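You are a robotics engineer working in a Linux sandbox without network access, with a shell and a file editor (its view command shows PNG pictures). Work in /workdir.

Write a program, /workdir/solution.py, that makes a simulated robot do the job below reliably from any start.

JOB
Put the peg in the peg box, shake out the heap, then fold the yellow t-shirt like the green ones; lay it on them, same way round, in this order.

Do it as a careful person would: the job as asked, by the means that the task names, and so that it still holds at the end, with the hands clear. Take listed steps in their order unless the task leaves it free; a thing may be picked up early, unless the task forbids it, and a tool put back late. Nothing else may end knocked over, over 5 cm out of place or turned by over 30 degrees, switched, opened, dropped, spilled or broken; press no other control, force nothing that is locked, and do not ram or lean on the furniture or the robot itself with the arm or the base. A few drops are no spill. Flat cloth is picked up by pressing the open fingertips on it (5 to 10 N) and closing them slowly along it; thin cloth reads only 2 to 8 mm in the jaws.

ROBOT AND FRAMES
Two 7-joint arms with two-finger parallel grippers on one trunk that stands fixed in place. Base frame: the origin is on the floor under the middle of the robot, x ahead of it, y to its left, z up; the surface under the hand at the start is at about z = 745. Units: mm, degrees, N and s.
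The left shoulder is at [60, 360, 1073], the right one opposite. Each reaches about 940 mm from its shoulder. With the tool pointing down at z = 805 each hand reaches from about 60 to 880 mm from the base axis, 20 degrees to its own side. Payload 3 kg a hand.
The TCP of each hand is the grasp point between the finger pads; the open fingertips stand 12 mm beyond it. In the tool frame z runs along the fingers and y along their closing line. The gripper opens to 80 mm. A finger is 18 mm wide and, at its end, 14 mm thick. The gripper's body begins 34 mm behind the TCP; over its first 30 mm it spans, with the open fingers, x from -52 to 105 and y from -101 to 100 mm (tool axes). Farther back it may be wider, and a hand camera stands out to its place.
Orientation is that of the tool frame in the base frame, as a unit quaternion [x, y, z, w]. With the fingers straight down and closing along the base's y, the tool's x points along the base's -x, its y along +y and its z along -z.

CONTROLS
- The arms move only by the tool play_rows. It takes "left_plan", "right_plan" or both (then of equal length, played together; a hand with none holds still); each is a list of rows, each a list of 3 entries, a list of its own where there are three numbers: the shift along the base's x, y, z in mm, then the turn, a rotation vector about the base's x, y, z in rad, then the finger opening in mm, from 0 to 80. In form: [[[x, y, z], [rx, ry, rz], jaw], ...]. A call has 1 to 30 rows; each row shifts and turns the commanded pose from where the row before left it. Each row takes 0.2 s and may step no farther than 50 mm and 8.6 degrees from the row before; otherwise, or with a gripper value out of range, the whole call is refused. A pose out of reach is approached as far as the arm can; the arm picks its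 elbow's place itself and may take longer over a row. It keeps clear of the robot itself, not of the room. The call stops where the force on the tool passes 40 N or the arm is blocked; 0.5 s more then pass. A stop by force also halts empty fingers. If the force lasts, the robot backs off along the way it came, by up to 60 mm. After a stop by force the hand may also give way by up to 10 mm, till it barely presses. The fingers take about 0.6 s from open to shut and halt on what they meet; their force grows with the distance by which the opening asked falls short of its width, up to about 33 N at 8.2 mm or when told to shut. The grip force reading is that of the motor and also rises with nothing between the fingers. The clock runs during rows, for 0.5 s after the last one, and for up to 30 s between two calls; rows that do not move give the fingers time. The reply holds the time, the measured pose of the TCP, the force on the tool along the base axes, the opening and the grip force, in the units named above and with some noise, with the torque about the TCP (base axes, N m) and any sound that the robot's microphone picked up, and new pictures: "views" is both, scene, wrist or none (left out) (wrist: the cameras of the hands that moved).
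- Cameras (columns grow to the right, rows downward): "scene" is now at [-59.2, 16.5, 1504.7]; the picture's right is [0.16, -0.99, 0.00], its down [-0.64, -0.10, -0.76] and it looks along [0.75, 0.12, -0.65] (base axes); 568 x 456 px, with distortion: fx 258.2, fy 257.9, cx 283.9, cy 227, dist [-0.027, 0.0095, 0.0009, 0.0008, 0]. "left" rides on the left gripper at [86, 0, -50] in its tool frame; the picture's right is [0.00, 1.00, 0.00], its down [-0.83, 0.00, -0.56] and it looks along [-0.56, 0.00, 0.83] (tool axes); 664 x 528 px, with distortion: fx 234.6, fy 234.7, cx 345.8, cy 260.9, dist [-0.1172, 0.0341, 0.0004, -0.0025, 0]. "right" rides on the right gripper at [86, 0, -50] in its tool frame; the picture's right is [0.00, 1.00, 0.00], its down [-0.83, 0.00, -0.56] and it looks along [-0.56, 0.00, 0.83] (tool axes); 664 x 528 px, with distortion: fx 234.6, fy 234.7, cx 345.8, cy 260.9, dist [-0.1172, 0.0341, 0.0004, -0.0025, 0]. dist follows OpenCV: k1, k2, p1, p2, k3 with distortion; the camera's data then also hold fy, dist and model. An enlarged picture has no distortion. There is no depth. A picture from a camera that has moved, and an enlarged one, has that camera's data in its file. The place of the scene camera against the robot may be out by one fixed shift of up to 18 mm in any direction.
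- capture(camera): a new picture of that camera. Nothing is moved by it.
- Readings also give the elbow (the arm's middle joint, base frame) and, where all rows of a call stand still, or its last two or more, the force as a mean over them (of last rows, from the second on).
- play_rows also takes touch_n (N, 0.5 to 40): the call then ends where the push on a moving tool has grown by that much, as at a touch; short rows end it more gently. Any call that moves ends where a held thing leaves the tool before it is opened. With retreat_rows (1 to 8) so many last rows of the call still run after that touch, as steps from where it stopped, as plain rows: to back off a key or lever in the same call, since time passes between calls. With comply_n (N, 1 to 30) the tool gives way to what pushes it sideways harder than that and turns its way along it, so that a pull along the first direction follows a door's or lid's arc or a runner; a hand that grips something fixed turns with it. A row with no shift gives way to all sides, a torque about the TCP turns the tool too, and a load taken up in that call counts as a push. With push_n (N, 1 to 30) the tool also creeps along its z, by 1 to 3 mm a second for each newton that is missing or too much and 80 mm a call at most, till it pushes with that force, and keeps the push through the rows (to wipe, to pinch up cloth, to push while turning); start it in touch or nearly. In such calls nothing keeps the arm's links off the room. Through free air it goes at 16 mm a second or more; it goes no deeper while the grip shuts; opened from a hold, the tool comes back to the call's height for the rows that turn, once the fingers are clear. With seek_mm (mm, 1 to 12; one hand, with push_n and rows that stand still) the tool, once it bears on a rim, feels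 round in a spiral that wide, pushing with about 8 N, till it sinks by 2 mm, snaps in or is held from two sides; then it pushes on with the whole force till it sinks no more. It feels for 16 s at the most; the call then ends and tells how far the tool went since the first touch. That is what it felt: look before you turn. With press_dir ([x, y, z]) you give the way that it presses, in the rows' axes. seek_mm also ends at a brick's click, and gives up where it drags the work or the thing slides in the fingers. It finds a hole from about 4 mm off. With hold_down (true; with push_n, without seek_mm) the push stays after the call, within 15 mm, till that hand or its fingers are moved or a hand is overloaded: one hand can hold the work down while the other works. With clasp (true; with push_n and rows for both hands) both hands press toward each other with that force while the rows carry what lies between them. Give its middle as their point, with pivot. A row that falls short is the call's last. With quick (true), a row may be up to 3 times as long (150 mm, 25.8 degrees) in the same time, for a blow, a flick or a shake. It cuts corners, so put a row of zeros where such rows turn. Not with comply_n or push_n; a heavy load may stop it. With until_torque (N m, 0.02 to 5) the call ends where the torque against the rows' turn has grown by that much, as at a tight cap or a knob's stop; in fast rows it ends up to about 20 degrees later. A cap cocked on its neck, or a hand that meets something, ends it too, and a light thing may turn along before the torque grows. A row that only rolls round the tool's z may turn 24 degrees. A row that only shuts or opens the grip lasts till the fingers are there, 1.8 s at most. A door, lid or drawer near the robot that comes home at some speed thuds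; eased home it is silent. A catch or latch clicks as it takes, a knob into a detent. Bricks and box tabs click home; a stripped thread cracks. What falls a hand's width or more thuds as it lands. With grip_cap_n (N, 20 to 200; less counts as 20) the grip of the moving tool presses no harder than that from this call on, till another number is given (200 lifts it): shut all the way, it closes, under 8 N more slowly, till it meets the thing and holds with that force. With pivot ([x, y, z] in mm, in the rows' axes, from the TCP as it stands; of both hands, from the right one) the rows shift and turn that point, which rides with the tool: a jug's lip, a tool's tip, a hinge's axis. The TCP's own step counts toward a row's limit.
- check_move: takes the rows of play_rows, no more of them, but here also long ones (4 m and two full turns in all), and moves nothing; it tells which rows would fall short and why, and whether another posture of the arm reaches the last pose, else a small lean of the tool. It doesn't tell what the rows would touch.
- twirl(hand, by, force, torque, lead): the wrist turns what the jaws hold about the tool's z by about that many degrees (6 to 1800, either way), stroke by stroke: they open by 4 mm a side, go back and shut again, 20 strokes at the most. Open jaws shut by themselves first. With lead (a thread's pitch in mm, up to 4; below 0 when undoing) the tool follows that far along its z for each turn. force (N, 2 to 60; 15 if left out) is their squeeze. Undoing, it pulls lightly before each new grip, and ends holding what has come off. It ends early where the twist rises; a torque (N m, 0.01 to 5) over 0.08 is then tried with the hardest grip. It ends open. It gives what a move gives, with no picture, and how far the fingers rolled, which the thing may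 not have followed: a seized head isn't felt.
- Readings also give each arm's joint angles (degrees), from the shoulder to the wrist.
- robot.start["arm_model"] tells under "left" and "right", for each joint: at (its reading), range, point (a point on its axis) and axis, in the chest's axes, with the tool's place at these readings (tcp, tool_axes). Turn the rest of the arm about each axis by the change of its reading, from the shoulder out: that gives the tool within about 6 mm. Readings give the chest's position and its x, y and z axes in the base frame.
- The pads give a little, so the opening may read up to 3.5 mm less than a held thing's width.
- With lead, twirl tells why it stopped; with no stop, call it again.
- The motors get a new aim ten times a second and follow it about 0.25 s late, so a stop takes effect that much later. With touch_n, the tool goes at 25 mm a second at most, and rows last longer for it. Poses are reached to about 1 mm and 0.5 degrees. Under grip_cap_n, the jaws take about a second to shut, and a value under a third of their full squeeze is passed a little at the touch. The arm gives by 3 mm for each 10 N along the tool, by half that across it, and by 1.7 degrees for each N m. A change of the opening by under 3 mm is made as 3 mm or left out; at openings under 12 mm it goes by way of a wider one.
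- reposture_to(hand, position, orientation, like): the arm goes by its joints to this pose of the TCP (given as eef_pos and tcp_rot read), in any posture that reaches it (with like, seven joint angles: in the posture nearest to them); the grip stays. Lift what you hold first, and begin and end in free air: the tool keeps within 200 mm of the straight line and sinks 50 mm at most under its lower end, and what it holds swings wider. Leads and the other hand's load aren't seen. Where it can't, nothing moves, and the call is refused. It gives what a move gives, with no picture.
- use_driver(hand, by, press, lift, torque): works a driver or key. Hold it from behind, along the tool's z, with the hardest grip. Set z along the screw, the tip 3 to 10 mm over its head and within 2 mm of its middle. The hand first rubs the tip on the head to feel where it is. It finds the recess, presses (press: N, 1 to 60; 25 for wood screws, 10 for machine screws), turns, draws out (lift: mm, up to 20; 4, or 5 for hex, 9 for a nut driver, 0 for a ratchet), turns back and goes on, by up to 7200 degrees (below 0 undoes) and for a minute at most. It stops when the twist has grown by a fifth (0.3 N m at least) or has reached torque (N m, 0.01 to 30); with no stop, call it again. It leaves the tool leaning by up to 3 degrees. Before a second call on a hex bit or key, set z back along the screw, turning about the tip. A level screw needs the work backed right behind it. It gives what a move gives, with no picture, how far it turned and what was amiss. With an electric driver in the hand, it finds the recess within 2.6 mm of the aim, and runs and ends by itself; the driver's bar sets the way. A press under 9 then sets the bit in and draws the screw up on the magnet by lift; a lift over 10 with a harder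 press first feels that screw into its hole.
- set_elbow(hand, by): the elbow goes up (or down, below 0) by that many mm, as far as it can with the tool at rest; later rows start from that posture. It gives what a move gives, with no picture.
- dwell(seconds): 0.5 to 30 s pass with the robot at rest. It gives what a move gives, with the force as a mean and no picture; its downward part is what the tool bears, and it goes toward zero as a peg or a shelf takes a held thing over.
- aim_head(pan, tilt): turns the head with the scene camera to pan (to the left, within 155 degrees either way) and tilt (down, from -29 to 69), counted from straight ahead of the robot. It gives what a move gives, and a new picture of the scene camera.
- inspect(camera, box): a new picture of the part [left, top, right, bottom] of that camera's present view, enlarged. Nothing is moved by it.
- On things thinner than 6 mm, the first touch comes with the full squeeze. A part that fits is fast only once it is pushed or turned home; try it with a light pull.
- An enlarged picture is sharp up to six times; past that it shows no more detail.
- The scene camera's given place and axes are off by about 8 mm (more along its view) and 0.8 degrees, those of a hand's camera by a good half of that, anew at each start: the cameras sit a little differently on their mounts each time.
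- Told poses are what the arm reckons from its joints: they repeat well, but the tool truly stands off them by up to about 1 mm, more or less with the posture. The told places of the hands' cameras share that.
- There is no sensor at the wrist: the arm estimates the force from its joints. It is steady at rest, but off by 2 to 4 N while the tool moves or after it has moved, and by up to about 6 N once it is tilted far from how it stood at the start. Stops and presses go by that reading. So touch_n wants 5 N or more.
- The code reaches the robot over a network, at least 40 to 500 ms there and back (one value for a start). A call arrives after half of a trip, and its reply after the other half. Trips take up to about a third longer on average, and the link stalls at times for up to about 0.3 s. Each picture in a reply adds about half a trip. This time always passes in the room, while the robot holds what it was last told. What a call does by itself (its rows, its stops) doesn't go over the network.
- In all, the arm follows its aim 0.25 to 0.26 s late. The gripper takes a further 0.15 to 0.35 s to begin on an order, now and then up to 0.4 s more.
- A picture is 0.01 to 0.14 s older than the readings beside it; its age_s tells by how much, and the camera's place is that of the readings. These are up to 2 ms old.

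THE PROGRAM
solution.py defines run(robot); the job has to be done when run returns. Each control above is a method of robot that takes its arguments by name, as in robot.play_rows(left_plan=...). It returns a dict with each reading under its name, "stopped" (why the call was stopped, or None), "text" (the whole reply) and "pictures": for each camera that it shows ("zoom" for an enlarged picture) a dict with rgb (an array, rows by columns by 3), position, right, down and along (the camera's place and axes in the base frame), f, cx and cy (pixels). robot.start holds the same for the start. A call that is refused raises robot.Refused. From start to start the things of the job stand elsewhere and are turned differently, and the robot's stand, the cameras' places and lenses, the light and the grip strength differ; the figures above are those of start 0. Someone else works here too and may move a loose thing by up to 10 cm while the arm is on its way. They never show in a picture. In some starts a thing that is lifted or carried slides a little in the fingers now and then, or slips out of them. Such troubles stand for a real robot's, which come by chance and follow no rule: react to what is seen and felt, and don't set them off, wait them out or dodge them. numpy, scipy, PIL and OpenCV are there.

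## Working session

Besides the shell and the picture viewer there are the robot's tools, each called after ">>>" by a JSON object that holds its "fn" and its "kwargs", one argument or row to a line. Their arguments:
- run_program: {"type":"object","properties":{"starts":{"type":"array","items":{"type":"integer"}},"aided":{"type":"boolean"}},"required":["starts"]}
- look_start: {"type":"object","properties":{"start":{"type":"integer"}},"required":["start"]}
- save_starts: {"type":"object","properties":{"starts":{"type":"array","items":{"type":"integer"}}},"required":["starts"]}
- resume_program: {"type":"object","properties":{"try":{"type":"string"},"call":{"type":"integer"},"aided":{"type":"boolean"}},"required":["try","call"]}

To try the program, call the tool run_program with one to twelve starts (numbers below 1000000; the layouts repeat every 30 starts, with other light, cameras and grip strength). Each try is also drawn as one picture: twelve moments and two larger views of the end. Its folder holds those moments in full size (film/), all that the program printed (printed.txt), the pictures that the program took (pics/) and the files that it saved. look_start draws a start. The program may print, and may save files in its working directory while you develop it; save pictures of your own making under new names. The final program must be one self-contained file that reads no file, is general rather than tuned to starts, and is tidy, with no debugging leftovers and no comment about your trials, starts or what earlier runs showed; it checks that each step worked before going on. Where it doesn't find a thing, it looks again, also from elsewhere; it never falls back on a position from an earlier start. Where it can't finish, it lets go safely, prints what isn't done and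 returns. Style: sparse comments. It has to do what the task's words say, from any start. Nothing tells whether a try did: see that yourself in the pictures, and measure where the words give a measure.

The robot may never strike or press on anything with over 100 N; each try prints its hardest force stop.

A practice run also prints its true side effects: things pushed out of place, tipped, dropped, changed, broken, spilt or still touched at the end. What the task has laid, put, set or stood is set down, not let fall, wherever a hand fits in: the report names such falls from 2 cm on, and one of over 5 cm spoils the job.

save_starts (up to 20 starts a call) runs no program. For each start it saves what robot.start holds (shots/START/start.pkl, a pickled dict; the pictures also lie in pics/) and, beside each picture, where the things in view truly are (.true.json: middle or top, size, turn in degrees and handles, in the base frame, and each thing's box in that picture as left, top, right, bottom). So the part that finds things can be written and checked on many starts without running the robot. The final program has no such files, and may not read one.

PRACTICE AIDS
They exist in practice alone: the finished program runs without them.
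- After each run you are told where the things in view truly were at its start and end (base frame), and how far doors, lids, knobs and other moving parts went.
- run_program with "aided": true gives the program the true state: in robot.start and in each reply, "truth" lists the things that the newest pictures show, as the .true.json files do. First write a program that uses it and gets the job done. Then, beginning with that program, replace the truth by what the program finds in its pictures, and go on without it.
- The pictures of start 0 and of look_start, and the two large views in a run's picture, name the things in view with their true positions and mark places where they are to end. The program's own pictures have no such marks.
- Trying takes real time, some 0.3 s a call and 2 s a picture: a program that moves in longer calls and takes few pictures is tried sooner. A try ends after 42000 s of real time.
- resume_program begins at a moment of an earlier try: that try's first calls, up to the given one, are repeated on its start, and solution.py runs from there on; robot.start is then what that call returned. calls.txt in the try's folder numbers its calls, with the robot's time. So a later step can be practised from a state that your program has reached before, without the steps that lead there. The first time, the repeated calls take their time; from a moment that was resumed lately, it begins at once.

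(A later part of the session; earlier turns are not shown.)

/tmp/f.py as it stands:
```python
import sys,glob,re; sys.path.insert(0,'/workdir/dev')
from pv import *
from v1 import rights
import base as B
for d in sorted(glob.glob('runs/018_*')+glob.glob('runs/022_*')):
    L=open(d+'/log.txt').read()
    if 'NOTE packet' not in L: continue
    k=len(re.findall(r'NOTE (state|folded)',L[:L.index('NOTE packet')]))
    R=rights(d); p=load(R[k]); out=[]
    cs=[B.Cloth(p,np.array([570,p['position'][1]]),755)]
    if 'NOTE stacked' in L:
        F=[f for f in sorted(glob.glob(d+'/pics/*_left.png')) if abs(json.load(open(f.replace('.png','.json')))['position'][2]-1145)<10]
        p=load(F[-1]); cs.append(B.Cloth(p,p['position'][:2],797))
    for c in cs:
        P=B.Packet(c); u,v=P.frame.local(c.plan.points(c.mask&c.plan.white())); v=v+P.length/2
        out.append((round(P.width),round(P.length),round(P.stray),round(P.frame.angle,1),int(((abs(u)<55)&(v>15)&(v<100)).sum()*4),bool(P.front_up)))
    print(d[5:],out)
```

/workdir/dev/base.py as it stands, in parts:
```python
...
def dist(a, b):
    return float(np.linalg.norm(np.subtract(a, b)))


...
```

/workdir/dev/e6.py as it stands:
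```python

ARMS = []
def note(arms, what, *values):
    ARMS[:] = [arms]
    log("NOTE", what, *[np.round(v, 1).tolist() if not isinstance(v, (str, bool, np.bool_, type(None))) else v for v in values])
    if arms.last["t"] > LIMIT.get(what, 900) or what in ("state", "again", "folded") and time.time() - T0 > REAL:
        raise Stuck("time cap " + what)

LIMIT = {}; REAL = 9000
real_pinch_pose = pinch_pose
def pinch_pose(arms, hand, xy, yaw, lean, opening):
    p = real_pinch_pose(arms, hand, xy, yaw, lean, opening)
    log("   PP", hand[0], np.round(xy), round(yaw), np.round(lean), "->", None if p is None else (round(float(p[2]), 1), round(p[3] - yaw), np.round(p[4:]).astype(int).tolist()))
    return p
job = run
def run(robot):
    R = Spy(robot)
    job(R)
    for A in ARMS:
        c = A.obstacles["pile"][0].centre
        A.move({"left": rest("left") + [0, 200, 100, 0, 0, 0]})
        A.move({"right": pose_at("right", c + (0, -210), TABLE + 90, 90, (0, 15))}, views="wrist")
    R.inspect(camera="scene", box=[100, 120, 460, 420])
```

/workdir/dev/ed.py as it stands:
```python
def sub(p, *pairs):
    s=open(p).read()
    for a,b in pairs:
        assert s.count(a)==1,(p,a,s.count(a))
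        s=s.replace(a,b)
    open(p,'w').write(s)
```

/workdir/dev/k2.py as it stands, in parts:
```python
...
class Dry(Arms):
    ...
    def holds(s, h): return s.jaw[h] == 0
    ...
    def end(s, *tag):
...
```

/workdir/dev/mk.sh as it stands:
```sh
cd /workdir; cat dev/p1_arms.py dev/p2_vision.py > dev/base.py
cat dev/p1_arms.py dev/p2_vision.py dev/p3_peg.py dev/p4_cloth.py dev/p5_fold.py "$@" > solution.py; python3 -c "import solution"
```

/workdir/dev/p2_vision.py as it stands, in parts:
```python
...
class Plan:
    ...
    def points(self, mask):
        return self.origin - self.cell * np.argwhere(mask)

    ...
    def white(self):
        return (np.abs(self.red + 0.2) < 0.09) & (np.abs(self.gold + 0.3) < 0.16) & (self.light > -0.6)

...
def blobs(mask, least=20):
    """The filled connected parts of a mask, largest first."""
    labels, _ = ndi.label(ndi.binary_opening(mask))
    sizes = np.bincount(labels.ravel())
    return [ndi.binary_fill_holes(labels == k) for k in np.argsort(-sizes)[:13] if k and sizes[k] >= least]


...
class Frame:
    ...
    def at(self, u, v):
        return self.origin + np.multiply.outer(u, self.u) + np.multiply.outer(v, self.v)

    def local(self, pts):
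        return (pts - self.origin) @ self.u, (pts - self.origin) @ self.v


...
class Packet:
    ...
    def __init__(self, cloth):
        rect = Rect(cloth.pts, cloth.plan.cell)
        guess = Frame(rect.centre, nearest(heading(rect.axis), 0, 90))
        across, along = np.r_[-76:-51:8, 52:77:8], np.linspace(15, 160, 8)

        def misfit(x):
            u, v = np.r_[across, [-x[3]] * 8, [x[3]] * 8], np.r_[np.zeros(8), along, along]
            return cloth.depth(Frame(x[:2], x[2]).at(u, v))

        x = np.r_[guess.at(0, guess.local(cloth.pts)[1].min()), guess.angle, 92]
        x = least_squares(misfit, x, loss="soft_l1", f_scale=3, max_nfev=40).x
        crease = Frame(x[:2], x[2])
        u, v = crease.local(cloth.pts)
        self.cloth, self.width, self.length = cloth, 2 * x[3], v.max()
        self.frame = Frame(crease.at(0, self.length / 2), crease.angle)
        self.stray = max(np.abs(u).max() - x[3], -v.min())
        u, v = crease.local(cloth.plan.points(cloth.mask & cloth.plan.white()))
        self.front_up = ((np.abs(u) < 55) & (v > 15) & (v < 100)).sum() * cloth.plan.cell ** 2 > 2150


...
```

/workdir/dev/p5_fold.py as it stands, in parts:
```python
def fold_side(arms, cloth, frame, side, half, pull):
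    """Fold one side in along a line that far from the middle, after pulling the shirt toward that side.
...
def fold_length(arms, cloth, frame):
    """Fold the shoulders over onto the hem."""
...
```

```bash
cd /workdir/dev; cat > /tmp/e.py <<'E'
from ed import sub
sub('p2_vision.py',('''        u, v = crease.local(cloth.plan.points(cloth.mask & cloth.plan.white()))
        self.front_up = ((np.abs(u) < 55) & (v > 15) & (v < 100)).sum() * cloth.plan.cell ** 2 > 2150
''','''        marks = blobs(cloth.mask & cloth.plan.white(), 400)
        self.front_up = bool(marks) and dist(cloth.plan.points(marks[0]).mean(0), crease.at(0, 54)) < 22
'''))
E
PYTHONPATH=. python3 /tmp/e.py; cd ..; sh dev/mk.sh dev/dbg.py dev/e6.py; sed -i 's/int(((abs(u)<55)&(v>15)&(v<100)).sum()\*4)/(round(u.mean()),round(v.mean())) if len(u) else 0/' /tmp/f.py; python3 /tmp/f.py | sed 's/np.float64//g'; cat dev/k2.py; cat dev/mock.sh
```

```text
018_start150 [(196, 220, 3, (0.8), (-5, 56), True), (195, 224, 1, (11.3), (-5, 60), True)]
018_start154 [(185, 211, 3, (-0.2), (-5, 55), True), (189, 224, 2, (0.2), (-3, 56), True)]
018_start155 [(190, 216, 5, (-2.8), (-9, 52), True), (194, 222, 2, (6.2), (-10, 58), True)]
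018_start157 [(184, 222, 4, (-3.8), (-7, 50), True), (211, 229, 8, (-6.6), (-9, 56), True)]
018_start159 [(174, 217, 3, (-1.0), (1, 49), True), (182, 218, 1, (0.1), (3, 52), True)]
018_start165 [(177, 216, 2, (-0.1), (-8, 54), True), (182, 217, 3, (-4.3), (-7, 59), True)]
018_start170 [(192, 224, 6, (-3.2), (-8, 56), True), (140, 308, 54, (46.7), (-57, 143), False)]
018_start174 [(183, 220, 3, (-3.1), (1, 54), True), (190, 218, 3, (-1.8), (1, 59), True)]
018_start176 [(189, 229, 3, (-0.7), (-6, 61), True), (190, 223, 11, (-5.9), (-2, 68), True)]
022_start181 [(192, 218, 13, (4.1), 0, False)]
022_start182 [(184, 222, 17, (-11.4), (-14, 53), True)]
022_start183 [(191, 200, 3, (-0.1), (-6, 52), True)]
022_start187 [(180, 216, 4, (-2.7), (-8, 53), True), (198, 228, 3, (0.1), (-9, 60), True)]
022_start190 [(178, 214, 4, (-3.2), (-7, 49), True), (183, 212, 4, (5.8), (-6, 54), True)]
022_start194 [(189, 422, 12, (-0.1), 0, False)]
022_start200 [(188, 217, 4, (-13.1), (-6, 31), False), (186, 222, 39, (-5.6), 0, False)]
022_start205 [(176, 210, 3, (-3.2), (0, 46), True), (182, 216, 2, (-1.6), (-1, 56), True)]
022_start206 [(181, 215, 2, (-1.5), (-16, 53), True), (197, 211, 5, (-4.0), (-18, 59), True)]
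022_start207 [(177, 209, 9, (-1.7), (-6, 48), True)]
022_start208 [(184, 233, 5, (12.3), (31, 19), False)]
022_start209 [(177, 216, 4, (-5.9), (-5, 51), True), (184, 210, 4, (10.2), (-4, 54), True)]

def note(*a): pass
class Paper(Cloth):
    def __init__(s, P):
        s.plan = Plan.__new__(Plan); s.plan.cell = 2.0; s.plan.origin = np.array([1000., 800])
        m = np.zeros((500, 800), bool); ij = ((s.plan.origin - P) / 2).round().astype(int); m[ij[:, 0], ij[:, 1]] = 1
        s.mask = ndi.binary_closing(m, np.ones((3, 3))); s.pts = s.plan.points(s.mask); s.area = len(s.pts) * 4; s.printed = True
        s.field = np.where(s.mask, ndi.distance_transform_edt(s.mask) - .5, .5 - ndi.distance_transform_edt(~s.mask)) * 2
G = np.mgrid[-260:260:2., -430:4:2.].reshape(2, -1).T; _a = np.abs(G[:, 0])
FLAT = G[(G[:, 1] < top_edge(_a)) & (G[:, 1] > -423) & ((_a < 158) | (G[:, 1] > -170) & (G[:, 1] + 97 > (_a - 246) * 1.6))]
class Dry(Arms):
    def __init__(s, A):
        s.__dict__.update(A.__dict__); s.jaw = dict(A.jaw); s.virt = {h: A.pose(h) for h in HANDS}; s.rows = {h: [] for h in HANDS}; s.tags = []
        s.last = dict(A.last, stopped=None); s.obstacles = {}
    def pose(s, h): return s.virt[h].copy()
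    def holds(s, h): return s.jaw[h] == 0
    def passes(s, *a, **k): return True
    def picture(s, h): return s.robot.start["pictures"][h]
    def move(s, *steps, **kw):
        for step in steps:
            s.jaw.update(step.get("jaw", {}))
            goal = {h: s.feasible(h, step[h]) if h in step else s.virt[h] for h in HANDS}
            if max(dist(goal[h], s.virt[h]) for h in HANDS) > 17:
                for h in HANDS:
                    a, b = s.virt[h], goal[h]
                    s.rows[h].append([(b - a)[:3].tolist(), (rotation(b) * rotation(a).inv()).as_rotvec().tolist(), float(s.jaw[h])])
                s.virt = goal; s.tags.append([np.round(goal[h]).astype(int).tolist() for h in HANDS])
        s.arrived = True
        return True
    def end(s, *tag):
        import re
        try:
            rep = s.robot.check_move(**{h + "_plan": s.rows[h][:30] for h in HANDS})
        except s.robot.Refused as e:
            log(*tag, "REFUSED", e); return
        if SHOW: log("RAW", {k: v for k, v in rep.items() if k not in ("pictures", "truth") and not k.startswith(("left_", "right_", "chest", "head"))}); SHOW.pop()
        rows = [int(k) for k in re.findall(r"rows? (\d+)", rep["text"])]
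        bad = "short" in rep["text"] and rows
        log(*tag, "n", len(s.tags), ("FAIL %s %s %s" % (min(rows), s.tags[min(rows) - 1], re.findall(r"(?:would|joint|reach)[^;\n]*", rep["text"])[:2])) if bad else "ok")
SHOW = []
PILES = [(0, 444, 469, 10), (1, 448, 397, -7), (3, 436, 304, -7), (4, 389, 461, 2), (5, 442, 209, 4), (6, 447, 336, 6), (7, 370, 338, 0), (8, 394, 381, 8), (9, 407, 143, -2), (10, 412, 355, 8), (11, 389, 362, 4), (12, 407, 408, -3), (13, 391, 348, -4), (14, 393, 455, 2), (15, 444, 441, -3), (16, 407, 366, -4), (17, 396, 361, 1), (18, 401, 395, 6), (19, 398, 384, -3), (20, 405, 186, 5), (21, 397, 348, 4), (22, 397, 352, 8), (23, 443, 293, 5), (24, 377, 277, 1), (25, 455, 183, -2), (26, 497, 334, -4), (27, 509, 277, 4), (28, 398, 294, -13), (29, 401, 297, 13)]
def run(robot):
    global RL
    A = Arms(robot)
    for wl, wr in ((-12, 10), (12, 10), (-12, 34), (12, 34)):
        A.look("right", (530, -90), 470, also={"left": rest("left")})
        SWIVEL.update(left=wl, right=wr); A.tidy()
        log("POSTURE", A.last["left_joint angles"], A.last["right_joint angles"])
        for x0, c, pull in ((315, -55, 0), (367, -55, 0), (367, -169, 48), (315, -272, 95)):
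            f = Frame((x0, c), 180); cloth = Paper(f.at(*FLAT.T))
            D = Dry(A); fold_side(D, cloth, f, 1, 91, pull); D.end("left", x0, c)
            f = Frame((x0, c + pull + 8), 181.5); cloth = Paper(f.at(*FLAT.T))
            for RL in (26, 34):
                D = Dry(A); fold_side(D, cloth, f, -1, 91, 0); D.end("right", x0, c, RL)
            D = Dry(A); fold_length(D, None, cloth, f); D.end("length", x0, c)
        for k, x, y, a in PILES[::2] if wl < 0 else PILES[1::2]:
            if wr > 20: continue
            A.look("left", (x, y), 400, also={"right": rest("right")})
            c = min(-55, max(y - 150 - 278, y - 150 - 183 if y < 170 else -140))
            g = np.mgrid[-108:108:2., -92:92:2.].reshape(2, -1).T
            area = type("A", (), dict(roll=lambda s, xy: 0))()
            D = Dry(A); D.obstacles = {"pile": (Rect(Frame((x, y), a).at(g[:, 1], g[:, 0]), 2), PILE_TOP)}
            far = min(SHOULDER[h][0] + math.sqrt(728 ** 2 - (c + SIDE[h] * 72 - SHOULDER[h][1]) ** 2) for h in HANDS)
            carry(D, area, Packet(Paper(g + (far - 108, c))), Frame((x, y), a)); D.end("carry", k, x, y, a, c)
cd /workdir; sh dev/mk.sh dev/dbg.py dev/e6.py dev/fake.py; cd out; for k in "$@"; do rm -f log.txt; python3 ../dev/mock.py $k 2>&1 | tail -7; grep -A1 REACH log.txt | cut -c1-110 | grep -v "^--" | head -6; cp log.txt log$k.txt; done; cd ..; sh dev/mk.sh dev/dbg.py dev/e6.py; date
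```

```bash
cd /workdir/dev; cat > /tmp/e.py <<'E'
from ed import sub
sub('p2_vision.py',('crease.at(0, 54)) < 22','crease.at(0, 57)) < 24'))
sub('k2.py',('def holds(s, h):','def holds(s, h, least=0):'),('fold_length(D, None, cloth, f)','fold_length(D, cloth, f)'),
('''            for RL in (26, 34):
                D = Dry(A); fold_side(D, cloth, f, -1, 91, 0); D.end("right", x0, c, RL)
''',''),('''            D = Dry(A); fold_side(D, cloth, f, 1, 91, pull); D.end("left", x0, c)
''',''))
E
PYTHONPATH=. python3 /tmp/e.py; cd ..; sh dev/mk.sh dev/dbg.py dev/k2.py
```

```text
(no output)
```

>>> {"fn": "run_program", "kwargs": {
  "starts": [0],
  "aided": true
}}

```text
start 0: the program crashed; ended at 2 s after 1 calls; force stops 0; side effects: none; picture: runs/023_start0/film.png
truly, at the start (base frame, mm): peg middle [657.0, 488.0, 763.0], turned 9.0 degrees; peg pot top [685.0, 367.0, 759.0], turned -90.0 degrees; yellow t-shirt middle [844.0, -253.0, 777.0], its own corners (two of the hem, then the upper outer ends) [[767.0, -232.0, 746.0], [839.0, -248.0, 746.0], [859.0, -363.0, 746.0], [817.0, -163.0, 746.0]], the middle of its top edge [916.0, -302.0, 750.0], 20% lying open; peg box middle [685.0, 367.0, 777.0], turned -90.0 degrees; small board middle [685.0, 415.0, 750.0], turned -90.0 degrees; folded green t-shirt middle [444.0, 469.0, 776.0], turned -80.0 degrees; folded green t-shirt middle [455.0, 481.0, 755.0], turned -82.0 degrees
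truly, at the end (base frame, mm): peg middle [657.0, 488.0, 763.0], turned 9.0 degrees; peg pot top [685.0, 367.0, 759.0], turned -90.0 degrees; yellow t-shirt middle [844.0, -253.0, 777.0], its own corners (two of the hem, then the upper outer ends) [[767.0, -232.0, 746.0], [839.0, -248.0, 746.0], [859.0, -363.0, 746.0], [817.0, -163.0, 746.0]], the middle of its top edge [916.0, -302.0, 750.0], 20% lying open; folded green t-shirt middle [444.0, 469.0, 776.0], turned -80.0 degrees; folded green t-shirt middle [455.0, 481.0, 755.0], turned -82.0 degrees; peg box middle [685.0, 367.0, 777.0], turned -90.0 degrees; small board middle [685.0, 415.0, 750.0], turned -90.0 degrees
Traceback (most recent call last):
  File "solution.py", line 1153, in run
    D = Dry(A); fold_length(D, cloth, f); D.end("length", x0, c)
                ~~~~~~~~~~~^^^^^^^^^^^^^
  File "solution.py", line 922, in fold_length
    seen = Cloth(arms.picture("right"), ahead.at(0, hem))
  File "solution.py", line 364, in __init__
    self.plan = plan = Plan(pic, z, about=about, half=(400, 480))
                       ~~~~^^^^^^^^^^^^^^^^^^^^^^^^^^^^^^^^^^^^^^
  File "solution.py", line 238, in __init__
    wood_rg, wood_gb, wood_b = wood_colour(pic)
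                               ~~~~~~~~~~~^^^^^
  File "solution.py", line 280, in wood_colour
    (r, g, b), (rg, gb) = np.log(px + 6).T, pic["tint"]
                                            ~~~^^^^^^^^
KeyError: 'tint'
```

```bash
cd /workdir; sed -i 's/return s.robot.start\["pictures"\]\[h\]/return dict(s.robot.start["pictures"][h], tint=s.tint[h])/' dev/k2.py; sh dev/mk.sh dev/dbg.py dev/k2.py; wc -l dev/p*.py
```

```text
  210 dev/p1_arms.py
  310 dev/p2_vision.py
   67 dev/p3_peg.py
  269 dev/p4_cloth.py
  352 dev/p4_old.py
  212 dev/p5_fold.py
   23 dev/pv.py
 1443 total
```

>>> {"fn": "run_program", "kwargs": {
  "starts": [0],
  "aided": true
}}

```text
start 0: the program crashed; ended at 5 s after 6 calls; force stops 0; side effects: none; picture: runs/024_start0/film.png
truly, at the start (base frame, mm): peg middle [657.0, 488.0, 763.0], turned 9.0 degrees; peg pot top [685.0, 367.0, 759.0], turned -90.0 degrees; yellow t-shirt middle [844.0, -253.0, 777.0], its own corners (two of the hem, then the upper outer ends) [[767.0, -232.0, 746.0], [839.0, -248.0, 746.0], [859.0, -363.0, 746.0], [817.0, -163.0, 746.0]], the middle of its top edge [916.0, -302.0, 750.0], 20% lying open; peg box middle [685.0, 367.0, 777.0], turned -90.0 degrees; small board middle [685.0, 415.0, 750.0], turned -90.0 degrees; folded green t-shirt middle [444.0, 469.0, 776.0], turned -80.0 degrees; folded green t-shirt middle [455.0, 481.0, 755.0], turned -82.0 degrees
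truly, at the end (base frame, mm): peg middle [657.0, 488.0, 763.0], turned 9.0 degrees; peg pot top [685.0, 367.0, 759.0], turned -90.0 degrees; yellow t-shirt middle [844.0, -253.0, 777.0], its own corners (two of the hem, then the upper outer ends) [[767.0, -232.0, 746.0], [839.0, -248.0, 746.0], [859.0, -363.0, 746.0], [817.0, -163.0, 746.0]], the middle of its top edge [916.0, -302.0, 750.0], 20% lying open; folded green t-shirt middle [444.0, 469.0, 776.0], turned -80.0 degrees; folded green t-shirt middle [455.0, 481.0, 755.0], turned -82.0 degrees; peg box middle [685.0, 367.0, 777.0], turned -90.0 degrees; small board middle [685.0, 415.0, 750.0], turned -90.0 degrees
Traceback (most recent call last):
  File "solution.py", line 1162, in run
    carry(D, area, Packet(Paper(g + (far - 108, c))), Frame((x, y), a)); D.end("carry", k, x, y, a, c)
                   ~~~~~~^^^^^^^^^^^^^^^^^^^^^^^^^^^
  File "solution.py", line 487, in __init__
    marks = blobs(cloth.mask & cloth.plan.white(), 400)
                               ~~~~~~~~~~~~~~~~^^
  File "solution.py", line 260, in white
    return (np.abs(self.red + 0.2) < 0.09) & (np.abs(self.gold + 0.3) < 0.16) & (self.light > -0.6)
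                   ^^^^^^^^
AttributeError: 'Plan' object has no attribute 'red'
```

```bash
cd /workdir; cat $(ls -d runs/*_start0 | tail -1)/log.txt | cut -c1-250
```

```text
POSTURE [2.7, -12.5, -6.2, 138.2, -1.6, 54.1, -47.6] [20.3, 18.6, 4.8, 81.2, 5.7, 95.6, 25.2]
length 315 -55 n 12 ok
length 367 -55 n 12 ok
length 367 -169 n 12 ok
length 315 -272 n 14 ok
```

```bash
cd /workdir; grep -q "s.plan.white = " dev/k2.py || sed -i 's/s.printed = True$/s.printed = True; s.plan.white = lambda: m \& False/' dev/k2.py; sh dev/mk.sh dev/dbg.py dev/k2.py; grep -n "plan.white = " dev/k2.py | cut -c1-60
```

```text
7:        s.mask = ndi.binary_closing(m, np.ones((3, 3))); s
```

>>> {"fn": "run_program", "kwargs": {
  "starts": [0],
  "aided": true
}}

```text
start 0: the program ran to its end; ended at 74 s after 82 calls; force stops 0; side effects: none; picture: runs/025_start0/film.png
truly, at the start (base frame, mm): peg middle [657.0, 488.0, 763.0], turned 9.0 degrees; peg pot top [685.0, 367.0, 759.0], turned -90.0 degrees; yellow t-shirt middle [844.0, -253.0, 777.0], its own corners (two of the hem, then the upper outer ends) [[767.0, -232.0, 746.0], [839.0, -248.0, 746.0], [859.0, -363.0, 746.0], [817.0, -163.0, 746.0]], the middle of its top edge [916.0, -302.0, 750.0], 20% lying open; peg box middle [685.0, 367.0, 777.0], turned -90.0 degrees; small board middle [685.0, 415.0, 750.0], turned -90.0 degrees; folded green t-shirt middle [444.0, 469.0, 776.0], turned -80.0 degrees; folded green t-shirt middle [455.0, 481.0, 755.0], turned -82.0 degrees
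truly, at the end (base frame, mm): peg middle [657.0, 488.0, 763.0], turned 9.0 degrees; peg pot top [685.0, 367.0, 759.0], turned -90.0 degrees; yellow t-shirt middle [844.0, -253.0, 777.0], its own corners (two of the hem, then the upper outer ends) [[767.0, -232.0, 746.0], [839.0, -248.0, 746.0], [859.0, -363.0, 746.0], [817.0, -163.0, 746.0]], the middle of its top edge [916.0, -302.0, 750.0], 20% lying open; folded green t-shirt middle [444.0, 469.0, 776.0], turned -80.0 degrees; folded green t-shirt middle [455.0, 481.0, 755.0], turned -82.0 degrees; peg box middle [685.0, 367.0, 777.0], turned -90.0 degrees; small board middle [685.0, 415.0, 750.0], turned -90.0 degrees
```

```bash
cd /workdir; cat $(ls -d runs/*_start0 | tail -1)/log.txt | cut -c1-250
```

```text
POSTURE [2.7, -12.6, -6.2, 138.3, -1.5, 54.1, -47.5] [20.3, 18.4, 4.8, 81.3, 5.6, 95.4, 24.6]
length 315 -55 n 12 ok
length 367 -55 n 12 ok
length 367 -169 n 12 ok
length 315 -272 n 14 ok
carry 0 444 469 10 -55 n 15 ok
carry 3 436 304 -7 -124 n 15 ok
carry 5 442 209 4 -140 n 15 ok
carry 7 370 338 0 -90 n 15 ok
carry 9 407 143 -2 -190 n 15 ok
carry 11 389 362 4 -66 n 15 ok
carry 13 391 348 -4 -80 n 15 ok
carry 15 444 441 -3 -55 n 15 ok
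carry 17 396 361 1 -67 n 15 ok
carry 19 398 384 -3 -55 n 15 ok
carry 21 397 348 4 -80 n 15 ok
carry 23 443 293 5 -135 n 15 ok
carry 25 455 183 -2 -140 n 15 ok
carry 27 509 277 4 -140 n 15 ok
carry 29 401 297 13 -131 n 15 ok
POSTURE [-12.9, -12.5, 9.0, 138.1, 2.1, 54.2, -50.2] [18.4, 18.4, 7.2, 81.4, 4.8, 95.5, 25.6]
length 315 -55 n 12 ok
length 367 -55 n 12 ok
length 367 -169 n 12 ok
length 315 -272 n 14 ok
carry 1 448 397 -7 -55 n 15 ok
carry 4 389 461 2 -55 n 15 ok
carry 6 447 336 6 -92 n 15 ok
carry 8 394 381 8 -55 n 15 ok
carry 10 412 355 8 -73 n 15 ok
carry 12 407 408 -3 -55 n 15 ok
carry 14 393 455 2 -55 n 15 ok
carry 16 407 366 -4 -62 n 15 ok
carry 18 401 395 6 -55 n 15 ok
carry 20 405 186 5 -140 n 15 ok
carry 22 397 352 8 -76 n 15 ok
carry 24 377 277 1 -140 n 15 ok
carry 26 497 334 -4 -94 n 15 ok
carry 28 398 294 -13 -134 n 15 ok
POSTURE [5.8, -12.5, -9.2, 138.1, -2.7, 54.3, -46.8] [-0.9, 21.1, 31.5, 81.1, -2.8, 95.7, 30.7]
length 315 -55 n 12 ok
length 367 -55 n 12 ok
length 367 -169 n 12 ok
length 315 -272 n 14 ok
POSTURE [-12.4, -12.5, 8.5, 138.1, 2.0, 54.3, -50.4] [-1.0, 21.0, 31.5, 81.1, -2.3, 95.6, 30.4]
length 315 -55 n 12 ok
length 367 -55 n 12 ok
length 367 -169 n 12 ok
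length 315 -272 n 14 ok
```

```bash
cd /workdir; sh dev/mk.sh dev/dbg.py dev/e6.py; grep -c TUNE solution.py
```

```text
0
```

>>> {"fn": "run_program", "kwargs": {
  "starts": [216,218,221,222,223,226,227,228,229,231,232,233],
  "aided": true
}}

```text
start 216: the program ran to its end; ended at 265 s after 70 calls; force stops 0; side effects: none; picture: runs/026_start216/film.png
truly, at the start (base frame, mm): peg middle [653.0, 376.0, 763.0], turned -104.0 degrees; peg pot top [708.0, 239.0, 759.0], turned -14.0 degrees; yellow t-shirt middle [781.0, -380.0, 777.0], its own corners (two of the hem, then the upper outer ends) [[704.0, -359.0, 746.0], [776.0, -374.0, 746.0], [797.0, -489.0, 746.0], [753.0, -289.0, 746.0]], the middle of its top edge [853.0, -428.0, 750.0], 20% lying open; peg box middle [708.0, 239.0, 777.0], turned -14.0 degrees; small board middle [689.0, 263.0, 750.0], turned -89.0 degrees; folded green t-shirt middle [447.0, 336.0, 776.0], turned -84.0 degrees; folded green t-shirt middle [459.0, 345.0, 755.0], turned -86.0 degrees
truly, at the end (base frame, mm): peg middle [709.0, 237.0, 767.0], turned -57.0 degrees; peg pot top [708.0, 239.0, 759.0], turned -14.0 degrees; yellow t-shirt middle [437.0, 333.0, 799.0], its own corners (two of the hem, then the upper outer ends) [[523.0, 375.0, 798.0], [538.0, 312.0, 799.0], [451.0, 249.0, 795.0], [425.0, 388.0, 795.0]], the middle of its top edge [539.0, 353.0, 788.0], 27% lying open; folded green t-shirt middle [447.0, 336.0, 776.0], turned -84.0 degrees; folded green t-shirt middle [459.0, 345.0, 755.0], turned -86.0 degrees; small board middle [689.0, 263.0, 750.0], turned -89.0 degrees; peg box middle [708.0, 239.0, 777.0], turned -14.0 degrees

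start 218: the program ran to its end; ended at 261 s after 71 calls; force stops 0; side effects: none; picture: runs/026_start218/film.png
truly, at the start (base frame, mm): peg middle [639.0, 434.0, 763.0], turned -10.0 degrees; peg pot top [649.0, 317.0, 759.0], turned -85.0 degrees; yellow t-shirt middle [746.0, -299.0, 777.0], its own corners (two of the hem, then the upper outer ends) [[668.0, -312.0, 746.0], [739.0, -297.0, 746.0], [805.0, -393.0, 746.0], [684.0, -228.0, 746.0]], the middle of its top edge [832.0, -314.0, 750.0], 21% lying open; peg box middle [649.0, 317.0, 777.0], turned -85.0 degrees; small board middle [645.0, 365.0, 750.0], turned -85.0 degrees; folded green t-shirt middle [394.0, 381.0, 776.0], turned -82.0 degrees; folded green t-shirt middle [406.0, 391.0, 755.0], turned -84.0 degrees; red-checked towel middle [770.0, 586.0, 771.0], its own corners [[755.0, 566.0, 746.0], [873.0, 549.0, 752.0], [746.0, 543.0, 794.0], [638.0, 554.0, 754.0]], 16% lying open
truly, at the end (base frame, mm): peg middle [653.0, 315.0, 767.0], turned -43.0 degrees; peg pot top [649.0, 317.0, 759.0], turned -85.0 degrees; yellow t-shirt middle [384.0, 382.0, 799.0], its own corners (two of the hem, then the upper outer ends) [[467.0, 435.0, 796.0], [484.0, 347.0, 797.0], [400.0, 317.0, 796.0], [382.0, 459.0, 796.0]], the middle of its top edge [489.0, 404.0, 788.0], 28% lying open; folded green t-shirt middle [394.0, 381.0, 776.0], turned -82.0 degrees; folded green t-shirt middle [406.0, 391.0, 755.0], turned -84.0 degrees; peg box middle [649.0, 317.0, 777.0], turned -85.0 degrees; small board middle [645.0, 365.0, 750.0], turned -85.0 degrees; red-checked towel middle [770.0, 586.0, 771.0], its own corners [[755.0, 566.0, 746.0], [873.0, 549.0, 752.0],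 [746.0, 543.0, 794.0], [638.0, 554.0, 754.0]], 16% lying open

start 221: the program ran to its end; ended at 249 s after 69 calls; force stops 0; side effects: none; picture: runs/026_start221/film.png
truly, at the start (base frame, mm): peg middle [642.0, 427.0, 763.0], turned -3.0 degrees; peg pot top [635.0, 267.0, 759.0], turned -90.0 degrees; yellow t-shirt middle [806.0, -334.0, 777.0], its own corners (two of the hem, then the upper outer ends) [[728.0, -344.0, 746.0], [800.0, -331.0, 746.0], [862.0, -430.0, 746.0], [747.0, -261.0, 746.0]], the middle of its top edge [892.0, -352.0, 750.0], 20% lying open; peg box middle [635.0, 267.0, 777.0], turned -90.0 degrees; small board middle [635.0, 315.0, 750.0], turned -90.0 degrees; folded green t-shirt middle [388.0, 362.0, 776.0], turned -86.0 degrees; folded green t-shirt middle [401.0, 369.0, 755.0], turned -89.0 degrees
truly, at the end (base frame, mm): peg middle [638.0, 265.0, 767.0], turned -47.0 degrees; peg pot top [635.0, 267.0, 759.0], turned -90.0 degrees; yellow t-shirt middle [379.0, 359.0, 799.0], its own corners (two of the hem, then the upper outer ends) [[459.0, 384.0, 795.0], [473.0, 331.0, 797.0], [398.0, 321.0, 795.0], [390.0, 330.0, 804.0]], the middle of its top edge [483.0, 371.0, 788.0], 28% lying open; folded green t-shirt middle [388.0, 362.0, 776.0], turned -86.0 degrees; folded green t-shirt middle [401.0, 369.0, 755.0], turned -89.0 degrees; peg box middle [635.0, 267.0, 777.0], turned -90.0 degrees; small board middle [635.0, 315.0, 750.0], turned -90.0 degrees; red-checked towel middle [770.0, 536.0, 771.0], its own corners [[755.0, 516.0, 746.0], [872.0, 499.0, 752.0], [746.0, 493.0, 794.0], [638.0, 504.0, 754.0]], 16% lying open

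start 222: the program ran to its end; ended at 273 s after 76 calls; force stops 0; side effects: none; picture: runs/026_start222/film.png
truly, at the start (base frame, mm): peg middle [646.0, 445.0, 763.0], turned -68.0 degrees; peg pot top [635.0, 317.0, 759.0], turned -90.0 degrees; yellow t-shirt middle [729.0, -288.0, 777.0], its own corners (two of the hem, then the upper outer ends) [[651.0, -301.0, 746.0], [722.0, -285.0, 746.0], [788.0, -381.0, 746.0], [667.0, -217.0, 746.0]], the middle of its top edge [815.0, -302.0, 750.0], 21% lying open; peg box middle [635.0, 317.0, 777.0], turned -90.0 degrees; small board middle [635.0, 365.0, 750.0], turned -90.0 degrees; folded green t-shirt middle [407.0, 408.0, 776.0], turned -93.0 degrees; folded green t-shirt middle [417.0, 408.0, 755.0], turned -95.0 degrees
truly, at the end (base frame, mm): peg middle [630.0, 319.0, 767.0], turned -47.0 degrees; peg pot top [638.0, 314.0, 759.0], turned -89.0 degrees; yellow t-shirt middle [394.0, 410.0, 798.0], its own corners (two of the hem, then the upper outer ends) [[488.0, 448.0, 797.0], [492.0, 362.0, 796.0], [418.0, 412.0, 791.0], [403.0, 399.0, 798.0]], the middle of its top edge [501.0, 394.0, 789.0], 28% lying open; folded green t-shirt middle [407.0, 408.0, 776.0], turned -93.0 degrees; folded green t-shirt middle [417.0, 408.0, 755.0], turned -95.0 degrees; peg box middle [638.0, 314.0, 777.0], turned -89.0 degrees; small board middle [635.0, 365.0, 750.0], turned -90.0 degrees; red-checked towel middle [770.0, 586.0, 771.0], its own corners [[755.0, 566.0, 746.0], [872.0, 549.0, 752.0], [746.0, 543.0, 794.0], [638.0, 554.0, 754.0]], 16% lying open

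start 223: the program ran to its end; ended at 240 s after 71 calls; force stops 0; side effects: none; picture: runs/026_start223/film.png
truly, at the start (base frame, mm): peg middle [575.0, 392.0, 763.0], turned -81.0 degrees; peg pot top [699.0, 312.0, 759.0], turned -164.0 degrees; yellow t-shirt middle [775.0, -358.0, 777.0], its own corners (two of the hem, then the upper outer ends) [[696.0, -354.0, 746.0], [769.0, -354.0, 746.0], [813.0, -461.0, 746.0], [729.0, -275.0, 746.0]], the middle of its top edge [856.0, -390.0, 750.0], 20% lying open; peg box middle [699.0, 312.0, 777.0], turned -164.0 degrees; small board middle [635.0, 315.0, 750.0], turned -90.0 degrees; folded green t-shirt middle [391.0, 348.0, 776.0], turned -94.0 degrees; folded green t-shirt middle [401.0, 348.0, 755.0], turned -96.0 degrees
truly, at the end (base frame, mm): peg middle [696.0, 308.0, 767.0], turned -120.0 degrees; peg pot top [699.0, 312.0, 759.0], turned -164.0 degrees; yellow t-shirt middle [384.0, 350.0, 799.0], its own corners (two of the hem, then the upper outer ends) [[473.0, 383.0, 800.0], [474.0, 314.0, 797.0], [386.0, 274.0, 796.0], [382.0, 319.0, 810.0]], the middle of its top edge [491.0, 341.0, 788.0], 27% lying open; folded green t-shirt middle [391.0, 348.0, 776.0], turned -94.0 degrees; folded green t-shirt middle [401.0, 348.0, 755.0], turned -96.0 degrees; small board middle [635.0, 315.0, 750.0], turned -90.0 degrees; peg box middle [699.0, 312.0, 777.0], turned -164.0 degrees; red-checked towel middle [770.0, 536.0, 771.0], its own corners [[755.0, 516.0, 746.0], [872.0, 499.0, 752.0], [746.0, 493.0, 794.0], [638.0, 504.0, 754.0]], 16% lying open

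start 226: the program ran to its end; ended at 231 s after 72 calls; force stops 0; side effects: none; picture: runs/026_start226/film.png
truly, at the start (base frame, mm): peg middle [635.0, 385.0, 763.0], turned -15.0 degrees; peg pot top [635.0, 267.0, 759.0], turned -90.0 degrees; yellow t-shirt middle [713.0, -329.0, 777.0], its own corners (two of the hem, then the upper outer ends) [[634.0, -333.0, 746.0], [706.0, -326.0, 746.0], [762.0, -429.0, 746.0], [659.0, -252.0, 746.0]], the middle of its top edge [797.0, -353.0, 750.0], 21% lying open; peg box middle [635.0, 267.0, 777.0], turned -90.0 degrees; small board middle [635.0, 315.0, 750.0], turned -90.0 degrees; folded green t-shirt middle [407.0, 366.0, 776.0], turned -94.0 degrees; folded green t-shirt middle [417.0, 365.0, 755.0], turned -97.0 degrees
truly, at the end (base frame, mm): peg middle [636.0, 268.0, 767.0], turned -48.0 degrees; peg pot top [635.0, 267.0, 759.0], turned -90.0 degrees; yellow t-shirt middle [391.0, 375.0, 798.0], its own corners (two of the hem, then the upper outer ends) [[477.0, 399.0, 803.0], [471.0, 317.0, 801.0], [427.0, 342.0, 792.0], [419.0, 334.0, 804.0]], the middle of its top edge [492.0, 373.0, 788.0], 28% lying open; folded green t-shirt middle [407.0, 366.0, 776.0], turned -94.0 degrees; folded green t-shirt middle [417.0, 365.0, 755.0], turned -97.0 degrees; peg box middle [635.0, 267.0, 777.0], turned -90.0 degrees; small board middle [635.0, 315.0, 750.0], turned -90.0 degrees; red-checked towel middle [770.0, 536.0, 771.0], its own corners [[755.0, 516.0, 746.0], [872.0, 499.0, 752.0], [746.0, 493.0, 794.0], [638.0, 504.0, 754.0]], 16% lying open

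start 227: the program ran to its end; ended at 251 s after 70 calls; force stops 0; side effects: none; picture: runs/026_start227/film.png
truly, at the start (base frame, mm): peg middle [575.0, 453.0, 759.0], turned 96.0 degrees; peg pot top [656.0, 287.0, 759.0], turned -100.0 degrees; yellow t-shirt middle [727.0, -317.0, 777.0], its own corners (two of the hem, then the upper outer ends) [[653.0, -346.0, 746.0], [719.0, -316.0, 746.0], [804.0, -396.0, 746.0], [651.0, -261.0, 746.0]], the middle of its top edge [814.0, -313.0, 750.0], 21% lying open; peg box middle [656.0, 287.0, 777.0], turned -100.0 degrees; small board middle [630.0, 314.0, 750.0], turned -91.0 degrees; folded green t-shirt middle [397.0, 361.0, 776.0], turned -89.0 degrees; folded green t-shirt middle [407.0, 364.0, 755.0], turned -92.0 degrees
truly, at the end (base frame, mm): peg middle [654.0, 290.0, 767.0], turned 124.0 degrees; peg pot top [656.0, 287.0, 759.0], turned -99.0 degrees; yellow t-shirt middle [385.0, 362.0, 799.0], its own corners (two of the hem, then the upper outer ends) [[466.0, 391.0, 800.0], [475.0, 329.0, 796.0], [414.0, 307.0, 795.0], [390.0, 359.0, 810.0]], the middle of its top edge [493.0, 369.0, 788.0], 27% lying open; folded green t-shirt middle [397.0, 361.0, 776.0], turned -89.0 degrees; folded green t-shirt middle [407.0, 364.0, 755.0], turned -92.0 degrees; small board middle [630.0, 314.0, 750.0], turned -91.0 degrees; peg box middle [656.0, 287.0, 777.0], turned -99.0 degrees; red-checked towel middle [770.0, 536.0, 771.0], its own corners [[755.0, 516.0, 746.0], [873.0, 499.0, 752.0], [746.0, 493.0, 794.0], [638.0, 504.0, 754.0]], 16% lying open

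start 228: the program ran to its end; ended at 243 s after 72 calls; force stops 0; side effects: none; picture: runs/026_start228/film.png
truly, at the start (base frame, mm): peg middle [622.0, 431.0, 763.0], turned 41.0 degrees; peg pot top [635.0, 317.0, 759.0], turned -90.0 degrees; yellow t-shirt middle [786.0, -316.0, 777.0], its own corners (two of the hem, then the upper outer ends) [[710.0, -338.0, 746.0], [779.0, -314.0, 746.0], [856.0, -401.0, 746.0], [715.0, -253.0, 746.0]], the middle of its top edge [873.0, -319.0, 750.0], 20% lying open; peg box middle [635.0, 317.0, 777.0], turned -90.0 degrees; folded green t-shirt middle [401.0, 395.0, 776.0], turned -84.0 degrees; folded green t-shirt middle [413.0, 403.0, 755.0], turned -87.0 degrees; small board middle [635.0, 365.0, 750.0], turned -90.0 degrees
truly, at the end (base frame, mm): peg middle [635.0, 316.0, 767.0], turned -46.0 degrees; peg pot top [635.0, 317.0, 759.0], turned -90.0 degrees; yellow t-shirt middle [388.0, 391.0, 799.0], its own corners (two of the hem, then the upper outer ends) [[462.0, 440.0, 801.0], [476.0, 364.0, 797.0], [409.0, 351.0, 801.0], [372.0, 451.0, 795.0]], the middle of its top edge [490.0, 420.0, 788.0], 28% lying open; folded green t-shirt middle [401.0, 395.0, 776.0], turned -84.0 degrees; folded green t-shirt middle [413.0, 403.0, 755.0], turned -87.0 degrees; peg box middle [635.0, 317.0, 777.0], turned -90.0 degrees; small board middle [635.0, 365.0, 750.0], turned -90.0 degrees; red-checked towel middle [770.0, 586.0, 771.0], its own corners [[755.0, 566.0, 746.0], [872.0, 549.0, 752.0], [746.0, 543.0, 794.0], [638.0, 554.0, 754.0]], 16% lying open

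start 229: the program ran to its end; ended at 261 s after 76 calls; force stops 0; side effects: none; picture: runs/026_start229/film.png
truly, at the start (base frame, mm): peg middle [604.0, 399.0, 763.0], turned 136.0 degrees; peg pot top [635.0, 267.0, 759.0], turned -90.0 degrees; yellow t-shirt middle [786.0, -370.0, 777.0], its own corners (two of the hem, then the upper outer ends) [[707.0, -371.0, 746.0], [780.0, -366.0, 746.0], [831.0, -471.0, 746.0], [735.0, -291.0, 746.0]], the middle of its top edge [869.0, -396.0, 750.0], 20% lying open; peg box middle [635.0, 267.0, 777.0], turned -90.0 degrees; small board middle [635.0, 315.0, 750.0], turned -90.0 degrees; folded green t-shirt middle [398.0, 384.0, 776.0], turned -93.0 degrees; folded green t-shirt middle [408.0, 385.0, 755.0], turned -95.0 degrees
truly, at the end (base frame, mm): peg middle [634.0, 272.0, 767.0], turned 134.0 degrees; peg pot top [636.0, 266.0, 759.0], turned -90.0 degrees; yellow t-shirt middle [387.0, 379.0, 799.0], its own corners (two of the hem, then the upper outer ends) [[477.0, 414.0, 801.0], [474.0, 354.0, 800.0], [403.0, 297.0, 796.0], [388.0, 370.0, 807.0]], the middle of its top edge [498.0, 374.0, 788.0], 27% lying open; folded green t-shirt middle [398.0, 384.0, 776.0], turned -93.0 degrees; folded green t-shirt middle [408.0, 385.0, 755.0], turned -95.0 degrees; peg box middle [636.0, 266.0, 777.0], turned -90.0 degrees; small board middle [635.0, 315.0, 750.0], turned -90.0 degrees; red-checked towel middle [770.0, 536.0, 771.0], its own corners [[755.0, 516.0, 746.0], [873.0, 499.0, 752.0], [746.0, 493.0, 794.0], [638.0, 504.0, 754.0]], 16% lying open

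start 231: the program ran to its end; ended at 243 s after 71 calls; force stops 0; side effects: none; picture: runs/026_start231/film.png
truly, at the start (base frame, mm): peg middle [624.0, 448.0, 753.0], turned 176.0 degrees; peg pot top [635.0, 267.0, 759.0], turned -90.0 degrees; yellow t-shirt middle [687.0, -355.0, 777.0], its own corners (two of the hem, then the upper outer ends) [[616.0, -389.0, 746.0], [680.0, -355.0, 746.0], [770.0, -428.0, 746.0], [607.0, -305.0, 746.0]], the middle of its top edge [773.0, -345.0, 750.0], 20% lying open; peg box middle [635.0, 267.0, 777.0], turned -90.0 degrees; small board middle [635.0, 315.0, 750.0], turned -90.0 degrees; folded green t-shirt middle [397.0, 347.0, 776.0], turned -86.0 degrees; folded green t-shirt middle [409.0, 354.0, 755.0], turned -89.0 degrees; red-checked towel middle [770.0, 536.0, 771.0], its own corners [[755.0, 516.0, 746.0], [873.0, 499.0, 752.0], [746.0, 493.0, 794.0], [638.0, 504.0, 754.0]], 16% lying open
truly, at the end (base frame, mm): peg middle [641.0, 260.0, 767.0], turned 134.0 degrees; peg pot top [636.0, 266.0, 759.0], turned -90.0 degrees; yellow t-shirt middle [383.0, 347.0, 799.0], its own corners (two of the hem, then the upper outer ends) [[473.0, 370.0, 795.0], [478.0, 321.0, 797.0], [423.0, 306.0, 797.0], [409.0, 405.0, 795.0]], the middle of its top edge [493.0, 353.0, 788.0], 27% lying open; folded green t-shirt middle [398.0, 347.0, 776.0], turned -86.0 degrees; folded green t-shirt middle [409.0, 354.0, 755.0], turned -89.0 degrees; peg box middle [636.0, 266.0, 777.0], turned -90.0 degrees; small board middle [635.0, 315.0, 750.0], turned -90.0 degrees; red-checked towel middle [770.0, 536.0, 771.0], its own corners [[755.0, 516.0, 746.0], [873.0, 499.0, 752.0],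 [746.0, 493.0, 794.0], [638.0, 504.0, 754.0]], 16% lying open

start 232: the program ran to its end; ended at 230 s after 71 calls; force stops 0; side effects: none; picture: runs/026_start232/film.png
truly, at the start (base frame, mm): peg middle [590.0, 440.0, 760.0], turned -103.0 degrees; peg pot top [678.0, 298.0, 759.0], turned 80.0 degrees; yellow t-shirt middle [692.0, -326.0, 777.0], its own corners (two of the hem, then the upper outer ends) [[613.0, -333.0, 746.0], [685.0, -322.0, 746.0], [744.0, -423.0, 746.0], [634.0, -250.0, 746.0]], the middle of its top edge [776.0, -346.0, 750.0], 21% lying open; peg box middle [678.0, 298.0, 777.0], turned 80.0 degrees; small board middle [639.0, 313.0, 750.0], turned -86.0 degrees; folded green t-shirt middle [397.0, 352.0, 776.0], turned -82.0 degrees; folded green t-shirt middle [409.0, 362.0, 755.0], turned -85.0 degrees
truly, at the end (base frame, mm): peg middle [681.0, 293.0, 767.0], turned -57.0 degrees; peg pot top [678.0, 300.0, 759.0], turned 80.0 degrees; yellow t-shirt middle [389.0, 353.0, 799.0], its own corners (two of the hem, then the upper outer ends) [[467.0, 401.0, 804.0], [478.0, 319.0, 795.0], [422.0, 272.0, 797.0], [411.0, 320.0, 802.0]], the middle of its top edge [493.0, 385.0, 788.0], 27% lying open; folded green t-shirt middle [397.0, 352.0, 776.0], turned -82.0 degrees; folded green t-shirt middle [409.0, 362.0, 755.0], turned -85.0 degrees; small board middle [639.0, 313.0, 750.0], turned -86.0 degrees; peg box middle [678.0, 300.0, 777.0], turned 80.0 degrees; red-checked towel middle [770.0, 536.0, 771.0], its own corners [[755.0, 516.0, 746.0], [873.0, 499.0, 752.0], [746.0, 493.0, 794.0], [638.0, 504.0, 754.0]], 16% lying open

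start 233: the program ran to its end; ended at 210 s after 71 calls; force stops 0; side effects: none; picture: runs/026_start233/film.png
truly, at the start (base frame, mm): peg middle [639.0, 327.0, 763.0], turned 60.0 degrees; peg pot top [749.0, 287.0, 759.0], turned -15.0 degrees; yellow t-shirt middle [784.0, -382.0, 777.0], its own corners (two of the hem, then the upper outer ends) [[705.0, -391.0, 746.0], [777.0, -379.0, 746.0], [838.0, -478.0, 746.0], [724.0, -308.0, 746.0]], the middle of its top edge [869.0, -400.0, 750.0], 20% lying open; folded green t-shirt middle [443.0, 293.0, 776.0], turned -85.0 degrees; folded green t-shirt middle [455.0, 301.0, 755.0], turned -87.0 degrees; small board middle [685.0, 265.0, 750.0], turned -90.0 degrees; peg box middle [749.0, 287.0, 777.0], turned -15.0 degrees
truly, at the end (base frame, mm): peg middle [745.0, 293.0, 767.0], turned 121.0 degrees; peg pot top [749.0, 287.0, 759.0], turned -15.0 degrees; yellow t-shirt middle [432.0, 296.0, 799.0], its own corners (two of the hem, then the upper outer ends) [[516.0, 323.0, 796.0], [506.0, 265.0, 795.0], [457.0, 214.0, 801.0], [443.0, 284.0, 792.0]], the middle of its top edge [532.0, 313.0, 788.0], 27% lying open; folded green t-shirt middle [443.0, 293.0, 776.0], turned -85.0 degrees; folded green t-shirt middle [455.0, 301.0, 755.0], turned -87.0 degrees; small board middle [685.0, 265.0, 750.0], turned -90.0 degrees; peg box middle [749.0, 287.0, 777.0], turned -15.0 degrees
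```

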